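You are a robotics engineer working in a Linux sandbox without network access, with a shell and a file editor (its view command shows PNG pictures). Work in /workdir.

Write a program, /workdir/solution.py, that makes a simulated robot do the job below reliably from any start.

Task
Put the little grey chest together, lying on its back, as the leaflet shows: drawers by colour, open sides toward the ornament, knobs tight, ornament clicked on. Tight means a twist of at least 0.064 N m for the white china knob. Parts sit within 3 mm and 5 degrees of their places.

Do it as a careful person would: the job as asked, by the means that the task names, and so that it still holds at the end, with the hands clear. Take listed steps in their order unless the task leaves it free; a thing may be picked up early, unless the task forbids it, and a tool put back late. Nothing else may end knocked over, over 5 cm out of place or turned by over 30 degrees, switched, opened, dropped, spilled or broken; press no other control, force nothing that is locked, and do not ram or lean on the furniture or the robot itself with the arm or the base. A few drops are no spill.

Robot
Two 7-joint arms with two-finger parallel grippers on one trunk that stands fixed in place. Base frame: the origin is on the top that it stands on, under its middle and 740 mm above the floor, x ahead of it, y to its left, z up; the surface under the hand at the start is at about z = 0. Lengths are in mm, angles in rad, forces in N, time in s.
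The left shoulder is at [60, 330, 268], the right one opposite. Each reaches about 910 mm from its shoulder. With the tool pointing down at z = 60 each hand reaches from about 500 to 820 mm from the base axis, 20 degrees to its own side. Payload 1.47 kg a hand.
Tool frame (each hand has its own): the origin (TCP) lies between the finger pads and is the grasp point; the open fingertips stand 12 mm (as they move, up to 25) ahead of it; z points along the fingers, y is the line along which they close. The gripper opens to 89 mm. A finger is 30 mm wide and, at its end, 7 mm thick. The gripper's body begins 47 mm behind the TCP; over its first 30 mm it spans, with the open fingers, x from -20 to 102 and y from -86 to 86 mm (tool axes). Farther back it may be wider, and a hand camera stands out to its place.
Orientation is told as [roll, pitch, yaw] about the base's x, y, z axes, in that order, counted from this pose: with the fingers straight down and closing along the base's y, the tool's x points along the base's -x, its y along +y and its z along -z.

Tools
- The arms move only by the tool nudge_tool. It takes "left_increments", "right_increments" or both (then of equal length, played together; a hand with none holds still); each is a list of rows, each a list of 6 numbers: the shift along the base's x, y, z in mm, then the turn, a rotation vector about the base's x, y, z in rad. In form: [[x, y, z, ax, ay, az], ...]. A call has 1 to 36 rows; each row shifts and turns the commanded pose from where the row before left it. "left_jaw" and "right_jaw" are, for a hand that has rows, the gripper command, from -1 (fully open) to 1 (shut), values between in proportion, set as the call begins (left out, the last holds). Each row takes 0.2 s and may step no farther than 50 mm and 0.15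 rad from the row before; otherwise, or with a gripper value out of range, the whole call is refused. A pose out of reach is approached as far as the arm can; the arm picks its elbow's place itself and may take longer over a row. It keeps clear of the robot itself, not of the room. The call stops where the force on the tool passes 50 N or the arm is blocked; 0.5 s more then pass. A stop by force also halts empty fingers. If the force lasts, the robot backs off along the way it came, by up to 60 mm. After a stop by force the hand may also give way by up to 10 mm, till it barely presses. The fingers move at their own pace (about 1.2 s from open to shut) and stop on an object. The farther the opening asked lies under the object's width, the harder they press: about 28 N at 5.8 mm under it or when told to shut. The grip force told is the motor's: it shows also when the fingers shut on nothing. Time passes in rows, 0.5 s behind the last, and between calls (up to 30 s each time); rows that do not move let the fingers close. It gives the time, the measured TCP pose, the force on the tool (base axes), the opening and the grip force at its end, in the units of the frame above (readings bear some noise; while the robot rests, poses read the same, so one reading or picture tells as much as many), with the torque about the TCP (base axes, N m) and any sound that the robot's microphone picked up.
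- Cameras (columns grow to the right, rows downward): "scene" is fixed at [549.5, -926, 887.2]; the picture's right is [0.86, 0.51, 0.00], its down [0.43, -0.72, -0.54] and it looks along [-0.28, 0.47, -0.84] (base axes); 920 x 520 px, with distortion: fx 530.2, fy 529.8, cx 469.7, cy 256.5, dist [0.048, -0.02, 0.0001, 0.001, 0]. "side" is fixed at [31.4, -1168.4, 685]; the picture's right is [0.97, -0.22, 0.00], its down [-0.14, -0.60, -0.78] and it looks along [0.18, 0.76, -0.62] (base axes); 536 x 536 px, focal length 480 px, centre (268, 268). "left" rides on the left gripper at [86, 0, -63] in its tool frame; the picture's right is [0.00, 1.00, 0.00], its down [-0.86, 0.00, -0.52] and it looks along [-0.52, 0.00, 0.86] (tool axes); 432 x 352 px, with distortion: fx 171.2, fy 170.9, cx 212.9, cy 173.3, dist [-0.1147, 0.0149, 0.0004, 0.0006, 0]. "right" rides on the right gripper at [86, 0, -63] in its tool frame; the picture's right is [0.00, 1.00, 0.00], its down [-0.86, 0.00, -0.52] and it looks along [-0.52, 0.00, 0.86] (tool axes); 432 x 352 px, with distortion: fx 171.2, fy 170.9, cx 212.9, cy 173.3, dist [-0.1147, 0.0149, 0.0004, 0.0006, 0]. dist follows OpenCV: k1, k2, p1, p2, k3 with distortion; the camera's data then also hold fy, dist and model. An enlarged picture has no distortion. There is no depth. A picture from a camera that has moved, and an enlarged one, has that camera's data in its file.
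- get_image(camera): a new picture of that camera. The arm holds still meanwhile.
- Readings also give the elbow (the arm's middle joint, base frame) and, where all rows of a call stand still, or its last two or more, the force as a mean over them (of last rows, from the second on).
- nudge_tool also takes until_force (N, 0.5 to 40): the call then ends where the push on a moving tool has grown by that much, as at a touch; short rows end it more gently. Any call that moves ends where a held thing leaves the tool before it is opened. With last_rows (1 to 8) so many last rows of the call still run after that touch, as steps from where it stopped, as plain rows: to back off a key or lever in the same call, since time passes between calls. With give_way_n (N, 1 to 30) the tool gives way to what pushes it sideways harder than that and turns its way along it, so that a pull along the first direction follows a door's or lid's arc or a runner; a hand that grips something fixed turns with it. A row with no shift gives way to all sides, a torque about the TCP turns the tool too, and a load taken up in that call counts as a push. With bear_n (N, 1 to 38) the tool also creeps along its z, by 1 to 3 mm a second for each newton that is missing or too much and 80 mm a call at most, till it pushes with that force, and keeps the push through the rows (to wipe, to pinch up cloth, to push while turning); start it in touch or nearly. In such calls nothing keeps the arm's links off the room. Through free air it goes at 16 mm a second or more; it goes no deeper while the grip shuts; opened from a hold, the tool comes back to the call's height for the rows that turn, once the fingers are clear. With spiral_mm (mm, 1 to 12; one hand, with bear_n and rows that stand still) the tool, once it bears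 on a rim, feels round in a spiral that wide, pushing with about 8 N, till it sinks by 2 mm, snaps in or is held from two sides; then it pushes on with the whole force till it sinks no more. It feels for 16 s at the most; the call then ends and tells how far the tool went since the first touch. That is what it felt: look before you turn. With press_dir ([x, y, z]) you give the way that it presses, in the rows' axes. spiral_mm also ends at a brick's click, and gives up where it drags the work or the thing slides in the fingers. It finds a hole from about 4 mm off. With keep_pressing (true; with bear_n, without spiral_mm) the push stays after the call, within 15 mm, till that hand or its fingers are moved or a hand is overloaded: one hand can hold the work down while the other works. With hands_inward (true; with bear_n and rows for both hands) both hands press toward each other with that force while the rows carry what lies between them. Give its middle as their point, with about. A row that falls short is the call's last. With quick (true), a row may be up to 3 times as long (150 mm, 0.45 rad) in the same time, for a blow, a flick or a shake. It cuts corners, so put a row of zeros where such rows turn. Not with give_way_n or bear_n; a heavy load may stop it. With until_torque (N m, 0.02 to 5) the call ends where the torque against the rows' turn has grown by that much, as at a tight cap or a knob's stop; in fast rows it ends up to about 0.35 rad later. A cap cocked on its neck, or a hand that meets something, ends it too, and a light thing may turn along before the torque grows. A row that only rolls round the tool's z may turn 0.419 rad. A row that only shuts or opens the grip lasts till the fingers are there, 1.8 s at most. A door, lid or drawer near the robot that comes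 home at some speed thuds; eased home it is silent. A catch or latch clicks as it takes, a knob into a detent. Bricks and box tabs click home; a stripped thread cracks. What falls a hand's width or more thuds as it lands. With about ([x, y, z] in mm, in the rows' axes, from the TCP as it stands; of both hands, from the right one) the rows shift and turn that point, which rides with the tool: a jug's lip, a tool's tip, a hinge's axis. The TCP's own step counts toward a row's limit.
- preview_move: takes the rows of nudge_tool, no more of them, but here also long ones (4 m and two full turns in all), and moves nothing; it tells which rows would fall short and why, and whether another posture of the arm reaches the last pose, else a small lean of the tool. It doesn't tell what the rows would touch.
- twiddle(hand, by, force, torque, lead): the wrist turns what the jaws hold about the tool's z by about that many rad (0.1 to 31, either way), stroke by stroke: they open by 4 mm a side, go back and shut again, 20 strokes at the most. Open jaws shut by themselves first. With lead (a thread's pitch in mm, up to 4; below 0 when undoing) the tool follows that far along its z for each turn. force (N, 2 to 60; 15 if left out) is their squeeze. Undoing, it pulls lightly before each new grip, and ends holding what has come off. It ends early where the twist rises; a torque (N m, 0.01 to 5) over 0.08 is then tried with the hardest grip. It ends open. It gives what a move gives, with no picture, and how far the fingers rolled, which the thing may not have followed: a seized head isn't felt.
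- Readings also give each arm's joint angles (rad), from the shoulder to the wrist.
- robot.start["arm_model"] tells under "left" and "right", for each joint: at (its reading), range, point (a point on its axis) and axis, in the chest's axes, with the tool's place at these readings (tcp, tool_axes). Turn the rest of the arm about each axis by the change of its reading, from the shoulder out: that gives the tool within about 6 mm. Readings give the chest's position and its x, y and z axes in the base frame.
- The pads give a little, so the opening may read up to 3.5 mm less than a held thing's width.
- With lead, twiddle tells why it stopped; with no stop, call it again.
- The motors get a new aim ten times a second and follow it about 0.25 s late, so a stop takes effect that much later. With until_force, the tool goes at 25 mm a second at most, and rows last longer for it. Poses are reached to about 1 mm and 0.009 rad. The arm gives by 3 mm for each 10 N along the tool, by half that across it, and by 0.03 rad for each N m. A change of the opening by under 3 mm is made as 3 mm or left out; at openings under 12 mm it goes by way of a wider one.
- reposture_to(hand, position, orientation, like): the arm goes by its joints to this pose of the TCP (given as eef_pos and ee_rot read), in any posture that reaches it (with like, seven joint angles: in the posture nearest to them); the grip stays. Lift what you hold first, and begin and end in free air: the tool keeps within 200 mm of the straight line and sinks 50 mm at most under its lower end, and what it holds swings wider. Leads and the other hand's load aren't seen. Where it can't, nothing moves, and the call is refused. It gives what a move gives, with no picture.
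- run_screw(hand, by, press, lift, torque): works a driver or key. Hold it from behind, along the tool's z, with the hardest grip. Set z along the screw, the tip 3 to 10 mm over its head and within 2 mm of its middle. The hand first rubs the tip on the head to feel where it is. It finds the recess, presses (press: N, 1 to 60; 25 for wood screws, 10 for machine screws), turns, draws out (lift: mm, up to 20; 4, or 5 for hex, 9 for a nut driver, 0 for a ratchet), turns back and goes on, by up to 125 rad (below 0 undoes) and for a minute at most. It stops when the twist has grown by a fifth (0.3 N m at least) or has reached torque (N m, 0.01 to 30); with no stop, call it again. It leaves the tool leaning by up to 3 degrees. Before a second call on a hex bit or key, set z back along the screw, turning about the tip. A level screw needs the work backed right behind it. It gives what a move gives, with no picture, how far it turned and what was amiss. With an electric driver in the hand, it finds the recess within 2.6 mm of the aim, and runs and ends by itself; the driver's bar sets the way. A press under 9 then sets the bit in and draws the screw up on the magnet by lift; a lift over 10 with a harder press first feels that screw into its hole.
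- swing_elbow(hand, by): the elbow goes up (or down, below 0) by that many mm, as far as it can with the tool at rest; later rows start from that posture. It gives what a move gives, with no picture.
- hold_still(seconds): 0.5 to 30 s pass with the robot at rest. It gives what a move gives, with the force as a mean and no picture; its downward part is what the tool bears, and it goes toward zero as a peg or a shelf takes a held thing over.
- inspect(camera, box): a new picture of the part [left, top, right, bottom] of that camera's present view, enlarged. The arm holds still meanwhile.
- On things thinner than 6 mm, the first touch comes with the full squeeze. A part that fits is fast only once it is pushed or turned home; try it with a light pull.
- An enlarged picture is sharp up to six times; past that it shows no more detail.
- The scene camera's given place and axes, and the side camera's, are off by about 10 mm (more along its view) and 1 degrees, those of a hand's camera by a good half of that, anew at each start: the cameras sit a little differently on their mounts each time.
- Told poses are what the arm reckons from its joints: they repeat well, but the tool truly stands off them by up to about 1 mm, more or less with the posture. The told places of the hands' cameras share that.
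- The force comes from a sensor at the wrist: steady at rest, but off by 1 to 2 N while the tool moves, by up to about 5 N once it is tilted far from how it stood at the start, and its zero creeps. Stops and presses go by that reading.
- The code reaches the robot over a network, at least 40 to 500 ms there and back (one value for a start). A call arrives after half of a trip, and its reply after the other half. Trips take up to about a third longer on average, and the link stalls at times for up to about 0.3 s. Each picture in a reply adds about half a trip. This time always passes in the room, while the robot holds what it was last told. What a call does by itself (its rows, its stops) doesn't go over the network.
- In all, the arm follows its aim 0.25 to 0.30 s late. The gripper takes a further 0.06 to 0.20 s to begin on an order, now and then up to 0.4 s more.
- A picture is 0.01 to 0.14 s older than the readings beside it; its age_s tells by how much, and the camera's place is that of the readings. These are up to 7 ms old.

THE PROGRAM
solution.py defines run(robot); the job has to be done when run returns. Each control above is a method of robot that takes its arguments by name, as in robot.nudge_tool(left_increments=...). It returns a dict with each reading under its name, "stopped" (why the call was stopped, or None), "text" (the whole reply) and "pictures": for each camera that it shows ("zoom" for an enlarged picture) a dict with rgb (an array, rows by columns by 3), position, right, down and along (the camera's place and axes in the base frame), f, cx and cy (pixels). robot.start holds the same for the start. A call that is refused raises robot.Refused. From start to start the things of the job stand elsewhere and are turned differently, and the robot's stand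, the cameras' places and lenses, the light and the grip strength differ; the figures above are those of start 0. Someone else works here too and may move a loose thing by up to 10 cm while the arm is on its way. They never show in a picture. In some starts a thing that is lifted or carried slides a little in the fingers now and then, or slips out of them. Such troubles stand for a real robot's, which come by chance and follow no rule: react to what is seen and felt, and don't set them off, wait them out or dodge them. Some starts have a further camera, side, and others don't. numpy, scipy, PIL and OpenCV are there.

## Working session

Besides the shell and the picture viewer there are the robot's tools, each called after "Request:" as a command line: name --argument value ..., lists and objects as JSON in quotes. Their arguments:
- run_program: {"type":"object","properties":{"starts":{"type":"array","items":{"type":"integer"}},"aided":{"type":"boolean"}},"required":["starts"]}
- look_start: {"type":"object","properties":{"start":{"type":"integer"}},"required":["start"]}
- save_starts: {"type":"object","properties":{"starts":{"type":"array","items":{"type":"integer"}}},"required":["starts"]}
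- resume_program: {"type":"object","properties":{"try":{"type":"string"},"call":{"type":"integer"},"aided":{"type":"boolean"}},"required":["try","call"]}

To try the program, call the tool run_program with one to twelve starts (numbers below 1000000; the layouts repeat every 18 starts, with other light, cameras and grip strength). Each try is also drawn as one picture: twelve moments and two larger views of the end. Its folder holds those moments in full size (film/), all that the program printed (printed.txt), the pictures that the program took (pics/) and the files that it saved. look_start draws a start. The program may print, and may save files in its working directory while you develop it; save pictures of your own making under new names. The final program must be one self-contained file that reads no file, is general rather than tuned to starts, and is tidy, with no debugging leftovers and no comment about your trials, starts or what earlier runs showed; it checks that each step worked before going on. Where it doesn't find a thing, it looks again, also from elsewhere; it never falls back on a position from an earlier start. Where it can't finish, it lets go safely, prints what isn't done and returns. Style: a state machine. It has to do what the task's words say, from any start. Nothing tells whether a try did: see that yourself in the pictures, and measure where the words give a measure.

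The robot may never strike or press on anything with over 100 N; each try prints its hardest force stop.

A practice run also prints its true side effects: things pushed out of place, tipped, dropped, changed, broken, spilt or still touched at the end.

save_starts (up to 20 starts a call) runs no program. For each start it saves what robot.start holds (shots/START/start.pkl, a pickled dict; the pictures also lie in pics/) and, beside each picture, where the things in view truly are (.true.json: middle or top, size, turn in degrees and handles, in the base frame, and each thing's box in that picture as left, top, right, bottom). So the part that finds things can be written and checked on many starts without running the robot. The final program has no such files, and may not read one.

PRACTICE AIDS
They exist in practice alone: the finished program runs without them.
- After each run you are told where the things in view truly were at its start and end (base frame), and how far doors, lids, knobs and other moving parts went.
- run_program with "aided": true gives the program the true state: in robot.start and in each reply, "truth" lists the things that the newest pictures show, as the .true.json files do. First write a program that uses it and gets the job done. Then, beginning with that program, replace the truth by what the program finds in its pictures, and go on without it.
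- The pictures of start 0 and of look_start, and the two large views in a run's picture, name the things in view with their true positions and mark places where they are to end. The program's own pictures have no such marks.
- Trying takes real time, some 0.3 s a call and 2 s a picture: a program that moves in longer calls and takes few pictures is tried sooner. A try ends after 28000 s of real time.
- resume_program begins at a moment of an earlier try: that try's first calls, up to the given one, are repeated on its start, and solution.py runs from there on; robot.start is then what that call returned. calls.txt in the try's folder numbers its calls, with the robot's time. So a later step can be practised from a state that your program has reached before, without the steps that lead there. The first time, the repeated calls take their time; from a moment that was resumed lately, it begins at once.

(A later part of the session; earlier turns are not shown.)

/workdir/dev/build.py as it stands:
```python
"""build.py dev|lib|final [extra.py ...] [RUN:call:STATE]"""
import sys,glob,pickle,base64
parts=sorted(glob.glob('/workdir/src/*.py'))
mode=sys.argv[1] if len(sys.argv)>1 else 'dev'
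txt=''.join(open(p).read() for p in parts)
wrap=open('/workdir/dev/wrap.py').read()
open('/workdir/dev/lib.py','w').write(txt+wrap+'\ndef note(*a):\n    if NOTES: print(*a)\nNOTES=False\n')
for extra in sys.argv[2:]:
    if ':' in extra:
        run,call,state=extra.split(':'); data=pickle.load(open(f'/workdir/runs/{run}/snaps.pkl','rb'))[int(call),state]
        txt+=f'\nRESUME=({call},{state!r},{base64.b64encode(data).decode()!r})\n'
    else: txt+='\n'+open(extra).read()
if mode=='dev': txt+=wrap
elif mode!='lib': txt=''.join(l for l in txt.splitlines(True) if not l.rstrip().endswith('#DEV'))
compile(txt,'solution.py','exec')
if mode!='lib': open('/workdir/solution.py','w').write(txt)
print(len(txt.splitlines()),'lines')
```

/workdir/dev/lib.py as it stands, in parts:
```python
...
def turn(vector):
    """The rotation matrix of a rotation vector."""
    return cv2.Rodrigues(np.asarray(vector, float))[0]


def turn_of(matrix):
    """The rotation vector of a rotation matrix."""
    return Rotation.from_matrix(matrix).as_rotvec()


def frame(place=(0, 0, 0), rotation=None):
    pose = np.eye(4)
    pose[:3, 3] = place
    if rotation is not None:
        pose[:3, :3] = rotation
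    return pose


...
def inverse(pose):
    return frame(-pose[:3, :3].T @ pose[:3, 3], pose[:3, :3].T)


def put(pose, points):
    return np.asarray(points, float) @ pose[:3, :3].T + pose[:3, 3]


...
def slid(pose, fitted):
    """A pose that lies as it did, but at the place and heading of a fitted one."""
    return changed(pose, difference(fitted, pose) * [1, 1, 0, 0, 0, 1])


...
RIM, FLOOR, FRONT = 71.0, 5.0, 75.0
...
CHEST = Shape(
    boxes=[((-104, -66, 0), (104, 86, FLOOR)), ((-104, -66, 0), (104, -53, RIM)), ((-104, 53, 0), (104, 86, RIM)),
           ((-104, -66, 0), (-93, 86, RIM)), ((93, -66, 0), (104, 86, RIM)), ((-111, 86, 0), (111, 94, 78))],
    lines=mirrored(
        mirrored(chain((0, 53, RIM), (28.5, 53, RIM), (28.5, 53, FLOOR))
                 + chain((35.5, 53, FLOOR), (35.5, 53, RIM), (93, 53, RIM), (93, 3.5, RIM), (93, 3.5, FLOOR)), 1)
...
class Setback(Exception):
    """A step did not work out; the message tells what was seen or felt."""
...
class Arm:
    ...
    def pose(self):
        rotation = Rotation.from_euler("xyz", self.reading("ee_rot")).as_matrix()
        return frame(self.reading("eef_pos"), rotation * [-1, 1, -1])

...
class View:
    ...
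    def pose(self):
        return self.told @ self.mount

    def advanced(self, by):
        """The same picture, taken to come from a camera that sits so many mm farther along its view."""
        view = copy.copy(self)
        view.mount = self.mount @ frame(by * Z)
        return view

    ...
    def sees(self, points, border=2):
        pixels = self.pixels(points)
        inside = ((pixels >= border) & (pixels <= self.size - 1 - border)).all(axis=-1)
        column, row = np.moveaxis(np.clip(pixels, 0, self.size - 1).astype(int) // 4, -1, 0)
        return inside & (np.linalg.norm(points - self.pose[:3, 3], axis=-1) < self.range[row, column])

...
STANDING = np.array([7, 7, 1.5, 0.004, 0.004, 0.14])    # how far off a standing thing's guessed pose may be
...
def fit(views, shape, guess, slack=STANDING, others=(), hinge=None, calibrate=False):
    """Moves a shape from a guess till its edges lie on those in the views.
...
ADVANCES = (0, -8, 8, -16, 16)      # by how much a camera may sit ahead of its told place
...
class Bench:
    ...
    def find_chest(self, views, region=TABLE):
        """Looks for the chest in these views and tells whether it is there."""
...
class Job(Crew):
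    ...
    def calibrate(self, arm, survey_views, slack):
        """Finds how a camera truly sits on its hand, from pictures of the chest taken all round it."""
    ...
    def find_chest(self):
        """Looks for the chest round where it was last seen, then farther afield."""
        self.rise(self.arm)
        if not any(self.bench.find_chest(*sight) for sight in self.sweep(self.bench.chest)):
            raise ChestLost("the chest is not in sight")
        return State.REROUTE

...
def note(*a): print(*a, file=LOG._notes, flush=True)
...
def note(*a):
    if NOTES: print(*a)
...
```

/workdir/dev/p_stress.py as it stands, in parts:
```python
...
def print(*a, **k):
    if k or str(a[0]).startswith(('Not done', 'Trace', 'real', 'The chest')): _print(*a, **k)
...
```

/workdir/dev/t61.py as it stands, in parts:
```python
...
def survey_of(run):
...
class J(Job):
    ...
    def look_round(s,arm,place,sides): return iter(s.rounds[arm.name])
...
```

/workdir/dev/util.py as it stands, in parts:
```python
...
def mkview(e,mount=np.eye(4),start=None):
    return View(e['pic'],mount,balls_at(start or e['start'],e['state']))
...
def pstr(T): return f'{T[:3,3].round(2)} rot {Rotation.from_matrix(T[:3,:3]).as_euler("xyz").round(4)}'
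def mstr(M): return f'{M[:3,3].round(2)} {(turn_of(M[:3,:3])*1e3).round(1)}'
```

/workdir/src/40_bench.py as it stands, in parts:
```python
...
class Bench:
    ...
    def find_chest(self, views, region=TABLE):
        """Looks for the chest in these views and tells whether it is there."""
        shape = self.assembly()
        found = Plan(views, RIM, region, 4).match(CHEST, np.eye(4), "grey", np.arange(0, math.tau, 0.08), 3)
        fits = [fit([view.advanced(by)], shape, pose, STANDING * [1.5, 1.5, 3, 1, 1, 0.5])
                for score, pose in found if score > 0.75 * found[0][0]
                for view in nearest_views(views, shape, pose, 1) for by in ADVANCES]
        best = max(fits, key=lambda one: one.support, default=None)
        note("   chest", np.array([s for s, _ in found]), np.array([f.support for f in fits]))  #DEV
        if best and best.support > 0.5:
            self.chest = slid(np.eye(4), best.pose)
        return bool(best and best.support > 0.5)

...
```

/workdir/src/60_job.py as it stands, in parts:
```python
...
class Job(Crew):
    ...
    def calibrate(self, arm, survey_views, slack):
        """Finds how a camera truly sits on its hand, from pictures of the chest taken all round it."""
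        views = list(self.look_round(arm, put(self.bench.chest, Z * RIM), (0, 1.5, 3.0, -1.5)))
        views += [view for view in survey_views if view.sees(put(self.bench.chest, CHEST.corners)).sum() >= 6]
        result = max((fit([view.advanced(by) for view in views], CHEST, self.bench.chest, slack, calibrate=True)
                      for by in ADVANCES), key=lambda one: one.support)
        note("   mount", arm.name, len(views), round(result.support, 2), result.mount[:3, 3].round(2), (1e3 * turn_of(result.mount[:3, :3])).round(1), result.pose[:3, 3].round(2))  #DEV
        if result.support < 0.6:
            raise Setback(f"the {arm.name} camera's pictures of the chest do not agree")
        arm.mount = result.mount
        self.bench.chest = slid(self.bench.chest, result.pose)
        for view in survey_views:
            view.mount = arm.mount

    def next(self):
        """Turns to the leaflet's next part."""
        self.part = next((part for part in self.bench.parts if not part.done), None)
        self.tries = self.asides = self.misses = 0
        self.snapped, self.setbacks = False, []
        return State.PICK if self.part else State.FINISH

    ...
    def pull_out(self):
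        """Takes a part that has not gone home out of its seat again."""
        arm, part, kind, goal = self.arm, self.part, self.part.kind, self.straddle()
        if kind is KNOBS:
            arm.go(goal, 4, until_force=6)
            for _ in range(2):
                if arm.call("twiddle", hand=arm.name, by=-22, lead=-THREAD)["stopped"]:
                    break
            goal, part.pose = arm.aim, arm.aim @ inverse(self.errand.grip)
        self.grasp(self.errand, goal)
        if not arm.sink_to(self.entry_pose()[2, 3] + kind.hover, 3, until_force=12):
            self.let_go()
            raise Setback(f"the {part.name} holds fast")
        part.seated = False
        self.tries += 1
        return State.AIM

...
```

```bash
cd /workdir; python - <<'EOF'
from dev.ed import *
sub('60_job.py','''        result = max((fit([view.advanced(by) for view in views], CHEST, self.bench.chest, slack, calibrate=True)
                      for by in ADVANCES), key=lambda one: one.support)
''','''        for _ in range(2):
            result = max((fit([view.advanced(by) for view in views], CHEST, self.bench.chest, slack, calibrate=True)
                          for by in ADVANCES), key=lambda one: one.support)
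            for view in views + survey_views:
                view.mount = result.mount
''')
sub('60_job.py','''        self.bench.chest = slid(self.bench.chest, result.pose)
        for view in survey_views:
            view.mount = arm.mount
''','''        self.bench.chest = slid(self.bench.chest, result.pose)
''')
sub('60_job.py','result.support < 0.6:','result.support < 0.68:')
EOF
python dev/build.py lib; cd dev; export OMP_NUM_THREADS=1 OPENBLAS_NUM_THREADS=1; (for a in "22 0" "22 1" "14 2"; do timeout 190 python t61.py 0 $a; done > /tmp/a0.txt 2>&1 &); for a in "22 0" "22 1" "14 2"; do timeout 190 python t61.py 1 $a; done > /tmp/a1.txt 2>&1; sleep 10; cat /tmp/a0.txt /tmp/a1.txt | sed 's/\[\[.*\]\]//'
```

```text
2232 lines
026_start54 [-14, -21] ok [0. 0. 0.]  [0.85, 0.85] t8
026_start56 [21, -19] ok [0. 0. 0.]  [0.76, 0.8] t8
026_start58 [-19, 16] ok [0.1 0.  0. ]  [0.81, 0.85] t8
026_start60 [-19, -15] ok [0.  0.4 0.2]  [0.82, 0.9] t7
026_start62 [15, -16] ok [0.1 0.1 0. ]  [0.85, 0.82] t8
026_start64 [17, 18] ok [0.5 0.1 0. ]  [0.85, 0.83] t8
027_start66 [18, 21] ok [0.1 0.1 0. ]  [0.84, 0.85] t8
027_start68 [-22, 18] ok [0.2 0.  0. ]  [0.84, 0.82] t8
027_start70 [21, -14] ok [0.1 0.  0. ]  [0.86, 0.87] t8
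027_start73 [17, -21] ok [0.3 0.  0. ]  [0.86, 0.86] t8
027_start81 [-16, 18] ok [0.1 0.  0. ]  [0.85, 0.79] t8
029_start85 [21, -19] ok [0.  0.1 0. ]  [0.85, 0.85] t8
029_start87 [-17, -16] ok [0.1 0.  0. ]  [0.85, 0.85] t8
029_start91 [15, -20] ok [0.2 0.  0. ]  [0.78, 0.85] t8
bad 0 of 14
026_start54 [15, 22] ok [0. 0. 0.]  [0.85, 0.85] t8
026_start56 [-15, 16] ok [0. 0. 0.]  [0.76, 0.8] t8
026_start58 [-19, -16] ok [0.1 0.  0. ]  [0.81, 0.85] t7
026_start60 [-18, -16] ok [0.  0.4 0.3]  [0.83, 0.9] t7
026_start62 [-20, -21] ok [0.1 0.  0. ]  [0.85, 0.81] t8
026_start64 [16, 18] ok [0.  0.1 0. ]  [0.84, 0.83] t7
027_start66 [15, 15] ok [0.1 0.  0. ]  [0.84, 0.85] t7
027_start68 [14, 15] ok [0. 0. 0.]  [0.83, 0.82] t8
027_start70 [14, -22] ok [0.1 0.  0. ]  [0.86, 0.88] t8
027_start73 [-17, -20] ok [0.3 0.  0. ]  [0.86, 0.86] t8
027_start81 [15, -21] ok [0.4 0.  0. ]  [0.85, 0.79] t8
029_start85 [-16, -21] ok [0.1 0.1 0. ]  [0.85, 0.85] t8
029_start87 [-21, -22] ok [0.3 0.  0. ]  [0.85, 0.85] t7
029_start91 [22, -16] ok [0.2 0.1 0. ]  [0.78, 0.85] t8
bad 0 of 14
026_start54 [10, -10] ok [0. 0. 0.]  [0.85, 0.85] t9
026_start56 [13, 10] ok [0.1 0.  0. ]  [0.76, 0.8] t8
026_start58 [7, 12] ok [0.  0.1 0. ]  [0.81, 0.85] t8
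026_start60 [12, -14] ok [0.  0.4 0.2]  [0.83, 0.9] t7
026_start62 [11, -9] ok [0.1 0.1 0. ]  [0.85, 0.81] t8
026_start64 [-7, -14] ok [0.1 0.1 0. ]  [0.84, 0.83] t8
027_start66 [12, -9] ok [0.1 0.  0. ]  [0.84, 0.85] t9
027_start68 [-13, 12] ok [0.1 0.  0. ]  [0.83, 0.82] t9
027_start70 [8, -11] ok [0.1 0.  0. ]  [0.86, 0.88] t9
027_start73 [9, -7] ok [0.3 0.  0. ]  [0.86, 0.86] t10
027_start81 [-14, -9] ok [0.1 0.  0. ]  [0.85, 0.79] t10
029_start85 [-13, 7] ok [0.  0.1 0. ]  [0.85, 0.85] t10
029_start87 [13, 8] ok [0.1 0.  0. ]  [0.85, 0.85] t11
029_start91 [-12, -10] ok [0.1 0.  0. ]  [0.78, 0.85] t9
bad 0 of 14
026_start55 [-22, -14] ok [0.1 0.  0. ]  [0.83, 0.86] t8
026_start59 [-15, -18] ok [0.  0.1 0. ]  [0.86, 0.85] t8
026_start61 [22, -21] ok [0.  0.1 0. ]  [0.85, 0.85] t8
026_start65 [19, 15] ok [0. 0. 0.]  [0.83, 0.87] t8
027_start67 [-15, -14] ok [0. 0. 0.]  [0.86, 0.88] t8
027_start69 [20, 19] ok [0. 0. 0.]  [0.78, 0.86] t8
027_start71 [-16, 15] ok [0.1 0.1 0. ]  [0.87, 0.84] t8
027_start75 [16, -19] ok [0. 0. 0.]  [0.84, 0.84] t8
027_start82 [16, 20] ok [0.1 0.1 0. ]  [0.85, 0.84] t8
029_start84 [19, -15] WRONG [14.2  9.2  0. ]  [0.72, 0.76] t7
029_start86 [-20, 18] ok [0.  0.1 0. ]  [0.79, 0.86] t7
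029_start88 [-16, 16] ok [0.1 0.  0. ]  [0.89, 0.87] t8
029_start90 [22, -22] ok [0. 0. 0.]  [0.83, 0.85] t8
029_start92 [17, -20] ok [0.1 0.1 0. ]  [0.83, 0.85] t8
bad 1 of 14
026_start55 [14, 19] ok [0.1 0.  0. ]  [0.83, 0.86] t8
026_start59 [-19, 18] ok [0.1 0.1 0. ]  [0.86, 0.85] t8
026_start61 [15, 15] ok [0.  0.1 0. ]  [0.85, 0.85] t7
026_start65 [-17, -15] ok [0. 0. 0.]  [0.83, 0.87] t8
027_start67 [-19, 21] ok [0. 0. 0.]  [0.86, 0.88] t8
027_start69 [14, 20] ok [0. 0. 0.]  [0.79, 0.86] t8
027_start71 [-22, 15] ok [0.  0.1 0. ]  [0.86, 0.84] t8
027_start75 [-20, 18] ok [0. 0. 0.]  [0.84, 0.85] t8
027_start82 [22, -19] ok [0.1 0.1 0. ]  [0.85, 0.84] t8
029_start84 [-15, -15] ok [0.1 0.  0. ]  [0.83, 0.85] t8
029_start86 [22, 15] ok [0.1 0.1 0. ]  [0.78, 0.87] t8
029_start88 [16, 16] ok [0. 0. 0.]  [0.89, 0.87] t9
029_start90 [16, 16] ok [0. 0. 0.]  [0.83, 0.85] t8
029_start92 [20, 17] ok [0.1 0.1 0. ]  [0.83, 0.85] t8
bad 0 of 14
026_start55 [-7, 11] ok [0. 0. 0.]  [0.83, 0.86] t8
026_start59 [-8, 10] ok [0.  0.1 0. ]  [0.86, 0.85] t8
026_start61 [8, -9] ok [0. 0. 0.]  [0.85, 0.85] t8
026_start65 [-13, -11] ok [0. 0. 0.]  [0.83, 0.87] t8
027_start67 [-9, 13] ok [0. 0. 0.]  [0.86, 0.88] t8
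027_start69 [12, 12] ok [0. 0. 0.]  [0.79, 0.86] t8
027_start71 [12, -13] ok [0.1 0.1 0. ]  [0.86, 0.84] t9
027_start75 [-13, 14] ok [0. 0. 0.]  [0.84, 0.84] t9
027_start82 [-7, -9] ok [0.  0.1 0. ]  [0.85, 0.84] t8
029_start84 [-11, 11] ok [0.  0.1 0. ]  [0.83, 0.85] t9
029_start86 [-6, 6] ok [0.  0.1 0. ]  [0.79, 0.86] t10
029_start88 [9, -14] ok [0. 0. 0.]  [0.89, 0.88] t10
029_start90 [-14, -8] ok [0.1 0.  0. ]  [0.83, 0.85] t10
029_start92 [13, -12] ok [0.  0.1 0. ]  [0.83, 0.85] t9
bad 0 of 14
```

```bash
cd /workdir/dev; cat > t62.py <<'EOF'
from t61 import *
k=1; rng=np.random.default_rng(k); SZ=22
for run in sorted(glob.glob('/workdir/runs/02[679]_start*'))[k::2]:
    notes=open(run+'/notes.txt').read().splitlines()
    ms=[l for l in notes if l.startswith('   mount ')]
    if len(ms)!=2 or not any(l.endswith('NEXT ') for l in notes): continue
    S={c:frame([*rng.normal(0,4.5,2),rng.choice([-1,1])*rng.uniform(SZ-8,SZ)],turn(rng.normal(0,.008,3))) for c in [l.split()[1] for l in ms]}
    if not run.endswith('029_start84'): continue
    st,rd,M,order,place=survey_of(run)
    print({c:mstr(S[c]) for c in S},place)
    def mk(e):
        v=mkview(e,M[e['cam']]); v.told=v.pose@inverse(S[e['cam']]); v.mount=np.eye(4); return v
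    views={c:[mk(e) for e in st if e['cam']==c] for c in M}; job=J(st[0]['start'],{c:[mk(e) for e in rd if e['cam']==c] for c in M})
    job.bench.find_chest(sum(views.values(),[])); print(pstr(job.bench.chest))
    f0=lib.fit
    def f(*a,**k):
        r=f0(*a,**k); print(round(r.support,2),mstr(a[0][0].mount),'->',mstr(r.mount),pstr(r.pose)); return r
    lib.fit=f
    A={a.name:a for a in job.arms}
    job.calibrate(A[order[0]],views[order[0]],STANDING*[1,1,.3,.3,.3,1])
    job.calibrate(A[order[1]],views[order[1]],np.array([.6,.6,.5,.002,.002,.003]))
EOF
python t62.py
```

```text
{'left': '[-3.22  2.11 18.69] [ 12.2 -12.2 -19.7]', 'right': '[  2.78  11.47 -14.88] [-10.    4.7  -6.7]'} [349.15 101.67   0.03]
[364.58 106.14   0.  ] rot [ 0.     0.    -1.624]
0.71 [0. 0. 0.] [0. 0. 0.] -> [ 1.2   1.79 18.92] [  9.3 -31.7  28.1] [348.25 100.77  -0.12] rot [ 0.001 -0.    -1.667]
0.37 [ 0.  0. -8.] [0. 0. 0.] -> [-5.25 -2.55  7.92] [-2.  -2.9 39.3] [351.41 106.17  -0.09] rot [-0.    -0.    -1.659]
0.75 [0. 0. 8.] [0. 0. 0.] -> [ 0.82  1.73 19.01] [  9.6 -29.9  20.4] [348.32 100.77  -0.12] rot [ 0.001 -0.    -1.659]
0.27 [  0.   0. -16.] [0. 0. 0.] -> [-15.62   9.37 -17.5 ] [27.4 38.4 17.6] [355.51 111.04  -0.01] rot [-0.    -0.    -1.633]
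0.76 [ 0.  0. 16.] [0. 0. 0.] -> [ 0.81  1.57 19.06] [  9.1 -29.8  19.3] [348.33 100.77  -0.14] rot [ 0.001 -0.    -1.658]
0.71 [ 0.81  1.57 19.06] [  9.1 -29.8  19.3] -> [ 8.06  1.04 19.56] [  5.  -61.4  59.3] [347.99 101.18  -0.13] rot [ 0.001  0.    -1.707]
0.71 [ 1.05  1.65 11.07] [  9.1 -29.8  19.3] -> [ 7.99  1.03 19.56] [  5.  -61.1  59.4] [347.99 101.17  -0.12] rot [ 0.001  0.    -1.707]
0.71 [ 0.57  1.5  27.06] [  9.1 -29.8  19.3] -> [10.69  0.13 19.81] [  0.3 -72.4  70.9] [347.88 101.35  -0.07] rot [ 0.     0.    -1.722]
0.72 [1.29 1.72 3.07] [  9.1 -29.8  19.3] -> [10.81  0.11 19.8 ] [  0.1 -72.9  70.7] [347.89 101.38  -0.05] rot [ 0.     0.    -1.722]
0.72 [ 0.34  1.42 35.06] [  9.1 -29.8  19.3] -> [ 7.09  1.09 19.49] [  5.6 -57.1  53.5] [348.   101.15  -0.17] rot [ 0.001 -0.    -1.7  ]
0.76 [0. 0. 0.] [0. 0. 0.] -> [ 11.56  12.37 -14.75] [ -7.6 -37.7  76.8] [349.13 101.64  -0.05] rot [ 0.    -0.001 -1.712]
0.64 [ 0.  0. -8.] [0. 0. 0.] -> [ 10.68  12.95 -14.89] [ -4.2 -35.   76.4] [349.1  101.61  -0.05] rot [-0.    -0.001 -1.711]
0.48 [0. 0. 8.] [0. 0. 0.] -> [  7.25  21.31 -12.29] [ 38.1 -23.1  82.1] [349.09 101.45  -0.14] rot [ 0.001 -0.001 -1.712]
0.76 [  0.   0. -16.] [0. 0. 0.] -> [ 11.56  12.36 -14.76] [ -7.5 -37.7  76.6] [349.12 101.63  -0.03] rot [ 0.    -0.001 -1.711]
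0.43 [ 0.  0. 16.] [0. 0. 0.] -> [10.21 28.1  -1.7 ] [ 98.4 -31.9  72.1] [348.97 101.74  -0.09] rot [-0.     0.    -1.712]
0.73 [ 11.56  12.36 -14.76] [ -7.5 -37.7  76.6] -> [ 12.4   12.11 -14.72] [ -9.3 -41.7  82.3] [349.1  101.66   0.01] rot [ 0.    -0.001 -1.717]
0.76 [ 11.86  12.31 -22.75] [ -7.5 -37.7  76.6] -> [ 11.92  12.47 -14.8 ] [ -7.5 -39.4  79.2] [349.15 101.64   0.03] rot [ 0.    -0.001 -1.714]
0.76 [11.26 12.41 -6.76] [ -7.5 -37.7  76.6] -> [ 11.9   12.47 -14.78] [ -7.5 -39.3  79. ] [349.15 101.64   0.01] rot [ 0.    -0.001 -1.714]
0.76 [ 12.17  12.26 -30.75] [ -7.5 -37.7  76.6] -> [ 11.89  12.54 -14.82] [ -7.2 -39.3  79.1] [349.15 101.64   0.04] rot [ 0.    -0.001 -1.714]
0.76 [10.95 12.46  1.23] [ -7.5 -37.7  76.6] -> [ 11.89  12.49 -14.77] [ -7.3 -39.2  79. ] [349.15 101.64  -0.  ] rot [ 0.    -0.001 -1.714]
```

```bash
cd /workdir; python - <<'EOF'
from dev.ed import *
s=open('src/60_job.py').read()
i=s.index('        views = list(self.look_round(arm, put(self.bench.chest, Z * RIM)'); j=s.index('    def next(self):')
s=s[:i]+'''        chest = self.bench.chest
        near = list(self.look_round(arm, put(chest, Z * RIM), (0, 1.5, 3.0, -1.5)))
        far = [view for view in survey_views if view.sees(put(chest, CHEST.corners)).sum() >= 6]
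        for views in (near or far, near + far):
            result = max((fit([view.advanced(by) for view in views], CHEST, chest, slack, calibrate=True)
                          for by in ADVANCES), key=lambda one: one.support)
            note("   mount" + "s" * (views is near), arm.name, len(views), round(result.support, 2), result.mount[:3, 3].round(2), (1e3 * turn_of(result.mount[:3, :3])).round(1), result.pose[:3, 3].round(2))  #DEV
            if result.support < 0.65:
                raise Setback(f"the {arm.name} camera's pictures of the chest do not agree")
            chest = slid(chest, result.pose)
            for view in near + survey_views:
                view.mount = result.mount
        arm.mount, self.bench.chest = result.mount, chest

'''+s[j:]
open('src/60_job.py','w').write(s)
EOF
sed -i 's/rng.normal(0,.008,3)/rng.normal(0,float(os.environ.get("SR",.008)),3)/; s/\[o\[3\] for o in out if o\[0\]==.   mount.\]/[(o[2],float(o[3])) for o in out if o[0][:8]=="   mount"]/' dev/t61.py
python dev/build.py lib; cd dev; export OMP_NUM_THREADS=1 OPENBLAS_NUM_THREADS=1; f(){ timeout 180 python t61.py $1 22 0; SR=0.013 timeout 180 python t61.py $1 22 1; SR=0.013 timeout 180 python t61.py $1 14 2; }; (f 0 > /tmp/a0.txt 2>&1 &); f 1 > /tmp/a1.txt 2>&1; sleep 10; cat /tmp/a0.txt /tmp/a1.txt | sed 's/\[\[.*\]\]//' | grep -v " ok \[0.[0-4 ] 0.[0-4 ]* 0.[0-3 ]*\]"; head -n 14 /tmp/a0.txt | sed 's/\[\[.*\]\]//'
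```

```text
2233 lines
026_start64 [17, 18] ok [0.5 0.1 0.1]  [(4, 0.84), (8, 0.85), (4, 0.84), (7, 0.83)] t8
bad 0 of 14
026_start58 [-19, -16] FAIL the right camera's pictures of the chest do not agree  [(4, 0.42)] t3
bad 1 of 14
026_start60 [12, -14] FAIL the right camera's pictures of the chest do not agree  [(4, 0.51)] t3
bad 1 of 14
bad 0 of 14
bad 0 of 14
027_start75 [-13, 14] ok [0. 0. 0.]  [(4, 0.86), (9, 0.84), (4, 0.86), (6, 0.84)] t8
bad 0 of 14
026_start54 [-14, -21] ok [0.  0.1 0.2]  [(4, 0.87), (9, 0.85), (4, 0.87), (6, 0.85)] t7
026_start56 [21, -19] ok [0.  0.  0.1]  [(4, 0.82), (9, 0.76), (4, 0.82), (6, 0.8)] t8
026_start58 [-19, 16] ok [0.1 0.  0.1]  [(4, 0.82), (8, 0.81), (4, 0.87), (6, 0.84)] t8
026_start60 [-19, -15] ok [0.  0.3 0.2]  [(4, 0.85), (9, 0.83), (3, 0.91), (3, 0.9)] t7
026_start62 [15, -16] ok [0.1 0.1 0. ]  [(4, 0.85), (9, 0.85), (4, 0.82), (6, 0.82)] t8
026_start64 [17, 18] ok [0.5 0.1 0.1]  [(4, 0.84), (8, 0.85), (4, 0.84), (7, 0.83)] t8
027_start66 [18, 21] ok [0.1 0.  0.1]  [(4, 0.84), (8, 0.83), (4, 0.86), (6, 0.85)] t7
027_start68 [-22, 18] ok [0.2 0.  0.1]  [(4, 0.84), (8, 0.84), (4, 0.83), (6, 0.82)] t8
027_start70 [21, -14] ok [0.2 0.  0.2]  [(4, 0.86), (9, 0.86), (4, 0.9), (6, 0.87)] t8
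027_start73 [17, -21] ok [0.3 0.  0.1]  [(4, 0.87), (9, 0.86), (4, 0.87), (6, 0.86)] t8
027_start81 [-16, 18] ok [0.1 0.1 0.2]  [(4, 0.85), (7, 0.85), (4, 0.82), (7, 0.79)] t8
029_start85 [21, -19] ok [0.  0.1 0.1]  [(4, 0.88), (9, 0.85), (4, 0.88), (6, 0.85)] t7
029_start87 [-17, -16] ok [0.1 0.  0.1]  [(4, 0.85), (8, 0.85), (4, 0.86), (7, 0.85)] t8
029_start91 [15, -20] ok [0.2 0.1 0.2]  [(4, 0.8), (9, 0.78), (4, 0.84), (6, 0.85)] t7
```

```bash
cd /workdir/dev; grep FAIL /tmp/a0.txt; cat > t62.py <<'EOF'
from t61 import *
k,SZ,seed,name=int(sys.argv[1]),float(sys.argv[2]),int(sys.argv[3]),sys.argv[4]; rng=np.random.default_rng(k+10*seed)
for run in sorted(glob.glob('/workdir/runs/02[679]_start*'))[k::2]:
    notes=open(run+'/notes.txt').read().splitlines()
    ms=[l for l in notes if l.startswith('   mount ')]
    if len(ms)!=2 or not any(l.endswith('NEXT ') for l in notes): continue
    S={c:frame([*rng.normal(0,4.5,2),rng.choice([-1,1])*rng.uniform(SZ-8,SZ)],turn(rng.normal(0,.013,3))) for c in [l.split()[1] for l in ms]}
    if not run.endswith(name): continue
    st,rd,M,order,place=survey_of(run)
    print({c:mstr(S[c]) for c in S},place)
    def mk(e):
        v=mkview(e,M[e['cam']]); v.told=v.pose@inverse(S[e['cam']]); v.mount=np.eye(4); return v
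    views={c:[mk(e) for e in st if e['cam']==c] for c in M}; job=J(st[0]['start'],{c:[mk(e) for e in rd if e['cam']==c] for c in M})
    f0=lib.fit
    def f(*a,**k):
        r=f0(*a,**k); print(round(r.support,2),mstr(a[0][0].mount),pstr(a[2]),'->',mstr(r.mount) if r.mount is not None else '',pstr(r.pose)); return r
    lib.fit=f
    job.bench.find_chest(sum(views.values(),[])); print(pstr(job.bench.chest))
    A={a.name:a for a in job.arms}
    try: job.calibrate(A[order[0]],views[order[0]],STANDING*[1,1,.3,.3,.3,1])
    except Setback as e: print(e)
EOF
python t62.py 0 22 1 026_start58;  python t62.py 0 14 2 026_start60
```

```text
026_start58 [-19, -16] FAIL the right camera's pictures of the chest do not agree [[0.51, 0.53, 0.51, 0.55, 0.51, 0.59, 0.59, 0.59, 0.49, 0.55]] [(4, 0.42)] t3
026_start60 [12, -14] FAIL the right camera's pictures of the chest do not agree [[0.72, 0.71, 0.72, 0.57, 0.59, 0.62, 0.62, 0.48, 0.51, 0.52]] [(4, 0.51)] t3
{'right': '[ -1.91   4.56 -19.43] [ -3.1 -24.    2.2]', 'left': '[ -0.79   0.35 -15.99] [2.4 3.6 7.9]'} [ 322.44 -251.87   -0.01]
0.51 [0. 0. 0.] [0. 0. 0.] [ 324. -252.    0.] rot [ 0.     0.    -1.563] ->  [ 326.55 -264.35   -6.8 ] rot [ 0.    -0.001 -1.564]
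0.53 [ 0.  0. -8.] [0. 0. 0.] [ 324. -252.    0.] rot [ 0.     0.    -1.563] ->  [ 330.13 -263.99   -0.63] rot [ 0.    -0.001 -1.563]
0.51 [0. 0. 8.] [0. 0. 0.] [ 324. -252.    0.] rot [ 0.     0.    -1.563] ->  [ 332.22 -265.3     1.19] rot [-0.    -0.    -1.565]
0.55 [  0.   0. -16.] [0. 0. 0.] [ 324. -252.    0.] rot [ 0.     0.    -1.563] ->  [ 331.47 -262.35    2.63] rot [ 0.    -0.001 -1.55 ]
0.51 [ 0.  0. 16.] [0. 0. 0.] [ 324. -252.    0.] rot [ 0.     0.    -1.563] ->  [ 328.29 -265.68   -4.85] rot [ 0.    -0.    -1.564]
0.59 [0. 0. 0.] [0. 0. 0.] [ 356. -240.    0.] rot [0.  0.  1.6] ->  [ 350.33 -246.92    3.67] rot [-0.001 -0.001  1.585]
0.59 [ 0.  0. -8.] [0. 0. 0.] [ 356. -240.    0.] rot [0.  0.  1.6] ->  [ 344.78 -260.56   -5.5 ] rot [-0.    -0.001  1.582]
0.59 [0. 0. 8.] [0. 0. 0.] [ 356. -240.    0.] rot [0.  0.  1.6] ->  [ 346.36 -246.85   -2.75] rot [-0.001 -0.001  1.584]
0.49 [  0.   0. -16.] [0. 0. 0.] [ 356. -240.    0.] rot [0.  0.  1.6] ->  [ 348.64 -249.53    1.08] rot [-0.    -0.     1.582]
0.55 [ 0.  0. 16.] [0. 0. 0.] [ 356. -240.    0.] rot [0.  0.  1.6] ->  [ 344.42 -236.12    2.97] rot [-0.001  0.001  1.586]
[ 350.33 -246.92    0.  ] rot [0.    0.    1.585]
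0.42 [0. 0. 0.] [0. 0. 0.] [ 350.33 -246.92    0.  ] rot [0.    0.    1.585] -> [ -3.09   9.64 -12.95] [28.7 -6.3 -5.8] [ 348.34 -251.68   -0.05] rot [0.    0.    1.588]
0.39 [ 0.  0. -8.] [0. 0. 0.] [ 350.33 -246.92    0.  ] rot [0.    0.    1.585] -> [ -5.2    9.27 -13.51] [ 36.  -15.4   4.3] [ 344.07 -251.77   -0.1 ] rot [-0.     0.     1.575]
0.36 [0. 0. 8.] [0. 0. 0.] [ 350.33 -246.92    0.  ] rot [0.    0.    1.585] -> [-2.08 -3.98 -0.74] [ -3.6 -16.8 -10.2] [ 337.2  -250.93    0.02] rot [0.    0.    1.581]
0.4 [  0.   0. -16.] [0. 0. 0.] [ 350.33 -246.92    0.  ] rot [0.    0.    1.585] -> [ 1.88  2.21 -8.87] [ -1.8 -13.9 -13.5] [ 348.12 -251.39   -0.03] rot [ 0.    -0.     1.588]
0.31 [ 0.  0. 16.] [0. 0. 0.] [ 350.33 -246.92    0.  ] rot [0.    0.    1.585] -> [-5.68 -3.73  4.48] [15.   6.1  5.9] [ 334.66 -251.26    0.12] rot [ 0.    -0.     1.575]
the right camera's pictures of the chest do not agree
{'right': '[-11.91   2.14  12.5 ] [-38.7  -5.5  -1.3]', 'left': '[ -2.18   4.65 -13.87] [-9.3  7.7 12.9]'} [ 321.43 -399.6    -0.03]
0.72 [0. 0. 0.] [0. 0. 0.] [ 344. -416.    0.] rot [0.   0.   3.04] ->  [ 342.86 -413.66   -0.58] rot [0.    0.001 3.055]
0.71 [ 0.  0. -8.] [0. 0. 0.] [ 344. -416.    0.] rot [0.   0.   3.04] ->  [ 346.54 -413.53    5.99] rot [0.    0.    3.055]
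0.72 [0. 0. 8.] [0. 0. 0.] [ 344. -416.    0.] rot [0.   0.   3.04] ->  [ 339.18 -413.75   -7.14] rot [0.    0.002 3.054]
0.57 [  0.   0. -16.] [0. 0. 0.] [ 344. -416.    0.] rot [0.   0.   3.04] ->  [ 349.1  -411.31   -4.98] rot [-0.     0.001  3.053]
0.59 [ 0.  0. 16.] [0. 0. 0.] [ 344. -416.    0.] rot [0.   0.   3.04] ->  [ 347.4  -415.9     2.77] rot [-0.    -0.     3.051]
0.62 [0. 0. 0.] [0. 0. 0.] [ 340. -444.    0.] rot [ 0.     0.    -0.123] ->  [ 339.67 -446.16   -1.08] rot [ 0.    -0.001 -0.097]
0.62 [ 0.  0. -8.] [0. 0. 0.] [ 340. -444.    0.] rot [ 0.     0.    -0.123] ->  [ 343.27 -446.3     5.34] rot [ 0.001 -0.    -0.097]
0.48 [0. 0. 8.] [0. 0. 0.] [ 340. -444.    0.] rot [ 0.     0.    -0.123] ->  [ 343.41 -443.27    2.22] rot [ 0.    -0.    -0.094]
0.51 [  0.   0. -16.] [0. 0. 0.] [ 340. -444.    0.] rot [ 0.     0.    -0.123] ->  [ 340.34 -448.89    3.23] rot [ 0.001 -0.001 -0.102]
0.52 [ 0.  0. 16.] [0. 0. 0.] [ 340. -444.    0.] rot [ 0.     0.    -0.123] ->  [ 345.1  -440.91    2.78] rot [ 0.     0.001 -0.094]
[ 342.86 -413.66    0.  ] rot [0.    0.    3.055]
0.51 [0. 0. 0.] [0. 0. 0.] [ 342.86 -413.66    0.  ] rot [0.    0.    3.055] -> [-4.84 -4.87  7.78] [-31.7  -8.3   0.7] [ 331.02 -409.1    -0.06] rot [0.    0.    3.047]
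0.37 [ 0.  0. -8.] [0. 0. 0.] [ 342.86 -413.66    0.  ] rot [0.    0.    3.055] -> [  5.99 -13.56 -13.49] [-18.2  -6.   -4.7] [ 348.7  -420.38   -0.01] rot [0.    0.    3.056]
0.5 [0. 0. 8.] [0. 0. 0.] [ 342.86 -413.66    0.  ] rot [0.    0.    3.055] -> [  1.64 -11.82   5.06] [-36.9 -12.1   2.3] [ 335.83 -416.32    0.01] rot [0.    0.    3.044]
0.41 [  0.   0. -16.] [0. 0. 0.] [ 342.86 -413.66    0.  ] rot [0.    0.    3.055] -> [  1.09   9.62 -12.58] [ 15.7 -16.4 -18.6] [ 324.28 -404.39   -0.  ] rot [-0.    -0.001  3.067]
0.38 [ 0.  0. 16.] [0. 0. 0.] [ 342.86 -413.66    0.  ] rot [0.    0.    3.055] -> [-0.18 -3.1  22.12] [-16.6  -3.6 -12.1] [ 324.05 -416.57    0.06] rot [-0.    -0.     3.058]
the right camera's pictures of the chest do not agree
```

```bash
cd /workdir; sed -i 's/STANDING \* \[1.5, 1.5, 3, 1, 1, 0.5\]/STANDING * [2, 2, 3, 1, 1, 0.5]/' src/40_bench.py; python dev/build.py lib; cd dev; export OMP_NUM_THREADS=1 OPENBLAS_NUM_THREADS=1; f(){ timeout 140 python t61.py $1 9 3; SR=0.013 timeout 140 python t61.py $1 22 1; SR=0.013 timeout 140 python t61.py $1 14 2;  SR=0.009 timeout 140 python t61.py $1 19 5; }; (f 0 > /tmp/a0.txt 2>&1 &); f 1 > /tmp/a1.txt 2>&1; sleep 10; cat /tmp/a0.txt /tmp/a1.txt | sed 's/\[\[.*\]\]//' | grep -v " ok \[0.[0-5 ]* 0.[0-5 ]* 0.[0-4 ]*\]"
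```

```text
2233 lines
bad 0 of 14
026_start58 [-19, -16] FAIL the right camera's pictures of the chest do not agree  [(4, 0.45)] t3
bad 1 of 14
026_start60 [12, -14] FAIL the right camera's pictures of the chest do not agree  [(4, 0.5)] t3
bad 1 of 14
bad 0 of 14
bad 0 of 14
bad 0 of 14
027_start82 [-7, -9] FAIL the left camera's pictures of the chest do not agree  [(4, 0.63)] t4
bad 1 of 14
bad 0 of 14
```

```bash
cd /workdir; cat dev/tries.py | head -30; python dev/tries.py 029; grep -h -B3 -A6 '^!!!' runs/029_start8{3,8,9}/notes.txt | grep -v "^   find\|anyhow" | cut -c1-200 | head -n 120
```

```text
import re,sys,glob,numpy as np,collections
np.set_printoptions(suppress=True,precision=1)
for f in sorted(glob.glob(f'/workdir/runs/{sys.argv[1]}*/notes.txt')):
    C=collections.OrderedDict(); H=collections.defaultdict(list); arm=None; M={}
    for l in open(f):
        m=re.match(r'\[.*\] (\w+) (.*)',l)
        if m:
            name=m[2]
            if m[1]=='INSERT': C[name]=C.get(name,0)+1
        if l.startswith('   errand'): arm=l.split()[1]
        if l.startswith('   mount'): M[l.split()[1]]=l.split()[2:4]
        if l.startswith('   held'):
            A=[np.array(x.split(),float) for x in re.findall(r'\[([-\d. e]+)\]',l)]; n=int(re.search(r'\] (\d+) \[',l)[1])
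            if n>170 and 'knob' not in name: H[arm,name.split()[-1][:3]].append(np.r_[A[1][0],A[2][[0,2]]])
    print(f.split('/')[3][4:],''.join(str(min(c,9)) for c in C.values()),' '.join(f'{k[0][0]}-{k[1]}{np.median(v,axis=0)}' for k,v in H.items()))
start83 1311111111111111 r-div[1.1 1.3 1.7] l-dra[ 0.3  0.4 -0.6] r-dra[ 0.3  0.3 -0.6]
start84 1111111111111111 r-div[ 1.  1. -1.] l-dra[ 0.3  0.3 -0.5]
start85 1111111111111111 r-div[-0.5 -0.2 -0.4] r-dra[-0.6  1.1  1.4] l-dra[ 0.3  0.5 -0.3] r-orn[-2.6  0.1  3.7]
start86 1111111111111111 r-div[-0.5  0.2 -0.9] l-div[ 0.2  0.9 -1.3] l-dra[ 0.6  0.6 -0.3] r-dra[-0.1 -0.  -0.7]
start87 1111111111111121 r-div[-0.5 -0.2 -0.9] r-dra[ 1.9  0.4 -0.4] l-dra[0.2 0.1 0.1] r-orn[-1.5 -1.  -0.7]
start88 1151111111111111 r-div[-0.3  0.4 -1.8] r-dra[ 1.   0.8 -0.3] l-dra[-0.3 -0.3 -0.5] r-orn[0.7 0.6 0.5]
start89 1111111111111121 r-div[ 0.5  0.6 -1.1] l-dra[0.8 0.4 0.1] r-dra[ 1.9  0.7 -0.6] r-orn[0.9 0.7 0.2]
start90 1111111111111111 r-div[ 0.   0.5 -1.5] r-dra[ 1.1  1.1 -0.5] r-orn[3.1 2.  2.3]
start91 1111111111211111 r-div[-0.6 -0.8 -0.5] l-dra[ 0.4  0.5 -0.7]
start92 1111111111111111 r-div[-0.5 -0.2 -1.1] l-dra[0.5 0.5 0.3]
[0s n0 c0 r0] SURVEY 
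   chest [0.576 0.524 0.271] [0.522 0.572]
   mount left 8 0.48 [ -3.88  -2.67 -13.08] [ 1.  -2.9 -3.6] [319.02  53.83   0.06]
!!! SURVEY: the left camera's pictures of the chest do not agree
[91s n42 c42 r67] RECOVER 
[91s n42 c42 r67] SURVEY 
   chest [0.581 0.526 0.273] [0.782 0.611]
   mount left 8 0.81 [ -3.78  -4.52 -12.89] [-4.  -2.8 -2.7] [320.08  85.73   0.13]
   mount right 7 0.88 [ 0.68  3.13 -5.76] [-7.2  9.7 -2.6] [319.81  85.28  -0.1 ]
--
   seen 0.95 58 [ 0.018  0.457  0.     0.     0.    -0.007]
   close 0.98 276 [ 0.913 -0.217  0.438 -0.004 -0.004  0.001]
   grip 0.0 [0.01 0.07 0.04] [-1.  -0.1  0.5]
!!! PICK: the fingers closed to 0 mm, not on the pink drawer
[600s n308 c308 r480] RECOVER pink drawer
[600s n308 c308 r480] FIND_PART pink drawer
--
   errand right [-1.01 -0.5   0.59  2.4   0.    1.65 -0.54] 28 22 True [ 157. -415.    0.]
   seen 0.96 35 [-1.464  0.205  0.     0.     0.    -0.001]
   close 0.91 165 [-1.071 -0.685 -0.42   0.     0.001  0.003]
!!! PICK: the right hand fell short: stopped in row 8 (right hand): the force on the tool changed by as much as was asked; the commanded pose now lies on the row's line, as far along as the tool got
[2256s n731 c731 r2069] RECOVER ornament
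[2256s n731 c731 r2069] PICK ornament
   errand right [-0.91 -0.47  0.55  2.39  0.    1.66 -0.47] 28 16 True [ 155. -416.    0.]
   seen 0.87 32 [ 1.006  0.945  0.     0.     0.    -0.003]
   close 0.94 163 [-1.625 -0.599 -0.582 -0.     0.002  0.001]
   grip 21.9 [-0.78  1.48 -0.64] [ 0.4 -3.1  3.9]
--
   seen 0.97 64 [-0.151  0.688  0.     0.     0.     0.   ]
   close 0.98 288 [ 0.766  0.169  0.487 -0.001 -0.007  0.003]
   grip 56.3 [-0.13 -0.04 -0.56] [-0.5 -1.3  0.6]
!!! PICK: the purple drawer left the fingers
[529s n291 c291 r479] RECOVER purple drawer
[529s n291 c291 r479] FIND_PART purple drawer
--
[1945s n678 c676 r1838] NEXT blue drawer's knob
[1945s n678 c676 r1838] PICK teal drawer's knob
   errand left [ 1.21  0.84 -0.    0.77  0.    1.53  0.69] -22 28 True [ 203. -313.    0.]
!!! PICK: the left arm cannot go down from this posture
[1970s n688 c686 r1858] RECOVER teal drawer's knob
[1970s n688 c686 r1858] PICK teal drawer's knob
   errand right [ 1.67 -0.86 -1.17  2.24  2.65 -1.47  1.33] -30 28 True [ 203. -313.    0.]
   seen 0.96 28 [-0.801  0.729  0.     0.     0.    -0.002]
   close 0.96 160 [ 0.792  0.015 -0.883  0.    -0.    -0.009]
   grip 24.0 [-0.4  -0.65  0.19] [-0.7 -2.9  1.4]
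--
[0s n0 c0 r0] SURVEY 
   chest [0.522 0.471 0.244] [0.633 0.53 ]
   mount left 8 0.56 [ 2.16  9.08 -3.9 ] [  3.8   2.8 -18.5] [394.69  48.07  -0.28]
!!! SURVEY: the left camera's pictures of the chest do not agree
[88s n42 c42 r79] RECOVER 
[88s n42 c42 r79] SURVEY 
   chest [0.523 0.468 0.263] [0.614 0.521]
   mount left 8 0.88 [  2.13   8.84 -16.64] [-3.   2.7 -7.3] [388.91  50.03   0.03]
   mount right 7 0.87 [-2.15 -2.82 -6.28] [-1.2  2.3  7.7] [388.91  48.82  -0.11]
--
   seen 0.94 58 [ 0.066 -1.255  0.     0.     0.    -0.004]
   close 0.97 279 [ 0.763  0.264  0.098 -0.001 -0.005  0.002]
   grip 56.8 [ 0.37 -0.23 -0.26] [0.4 1.  0.7]
!!! PICK: the yellow drawer left the fingers
[496s n249 c249 r451] RECOVER yellow drawer
[496s n249 c249 r451] FIND_PART yellow drawer
--
   seen 1.0 61 [ 0.549 -0.76   0.     0.     0.     0.004]
   close 0.98 254 [-0.675 -0.361 -0.228 -0.002  0.     0.001]
   grip 48.3 [ 0.27 -0.69 -0.5 ] [0.6 0.5 0.4]
!!! PICK: the blue drawer left the fingers
[790s n397 c397 r696] RECOVER blue drawer
[790s n397 c397 r696] FIND_PART blue drawer
--
   seen 1.0 54 [ 0.176  0.366  0.     0.     0.    -0.004]
   close 0.99 276 [-0.754 -0.326  0.304 -0.001  0.002  0.002]
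   grip 56.4 [ 0.48  0.06 -0.26] [-0.4 -0.2  0.8]
!!! PICK: the teal drawer left the fingers
[941s n473 c473 r839] RECOVER teal drawer
[941s n473 c473 r839] FIND_PART teal drawer
--
   errand right [ 1.8  -0.52 -1.12  2.29  0.    1.77 -2.47] 16 3 True [  69. -234.    0.]
   seen 0.85 38 [-1.703  0.046  0.     0.     0.     0.006]
   close 0.83 171 [-0.114  0.311 -0.85   0.    -0.002 -0.005]
!!! PICK: the right hand fell short: stopped in row 9 (right hand): the force on the tool changed by as much as was asked; the commanded pose now lies on the row's line, as far along as the tool got
[2390s n806 c806 r2311] RECOVER ornament
[2390s n806 c806 r2312] PICK ornament
   errand left [0.77 0.04 0.4  1.97 0.3  1.2  1.29] -2 -14 True [  67. -233.    0.]
!!! PICK: the left arm cannot go down from this posture
[2413s n815 c815 r2330] RECOVER ornament
[2413s n815 c815 r2330] PICK ornament
   errand right [ 1.44 -0.57 -0.67  2.43  0.    1.62  0.7 ] 4 14 True [  67. -233.    0.]
   seen 0.94 32 [ 7.991  0.946  0.     0.     0.    -0.005]
   close 0.86 158 [-8.235 -2.344  0.081  0.     0.001  0.004]
   grip 22.1 [ 0.02 -0.24 -1.02] [1.2 0.9 2.4]
```

```bash
cd /workdir; python - <<'EOF'
from dev.ed import *
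s=open('src/60_job.py').read()
i=s.index('        for views in (near or far, near + far):'); j=s.index('    def next(self):')
s=s[:i]+'''        for views in (near or far, near or far, near + far):
            result = max((fit([view.advanced(by) for view in views], CHEST, chest, slack, calibrate=True)
                          for by in ADVANCES), key=lambda one: one.support)
            note("   mount" + "s" * (views is near), arm.name, len(views), round(result.support, 2), result.mount[:3, 3].round(2), (1e3 * turn_of(result.mount[:3, :3])).round(1), result.pose[:3, 3].round(2)) if views else 0  #DEV
            chest = slid(chest, result.pose)
            for view in views and near + survey_views:
                view.mount = result.mount
        if result.support < 0.65:
            raise Setback(f"the {arm.name} camera's pictures of the chest do not agree")
        arm.mount, self.bench.chest = result.mount, chest

'''+s[j:]
open('src/60_job.py','w').write(s)
EOF
python dev/build.py lib; cd dev; export OMP_NUM_THREADS=1 OPENBLAS_NUM_THREADS=1; f(){ SR=0.013 timeout 180 python t61.py $1 22 1; SR=0.013 timeout 180 python t61.py $1 14 2;  timeout 180 python t61.py $1 22 0; }; (f 0 > /tmp/a0.txt 2>&1 &); f 1 > /tmp/a1.txt 2>&1; sleep 10; cat /tmp/a0.txt /tmp/a1.txt | sed 's/\[\[.*\]\]//' | grep -v " ok \[0.[0-5 ]* 0.[0-5 ]* 0.[0-4 ]*\]"
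```

```text
2233 lines
026_start58 [-19, -16] FAIL the right camera's pictures of the chest do not agree  [(4, 0.45), (4, 0.48), (8, 0.5)] t6
bad 1 of 14
bad 0 of 14
bad 0 of 14
bad 0 of 14
bad 0 of 14
bad 0 of 14
```

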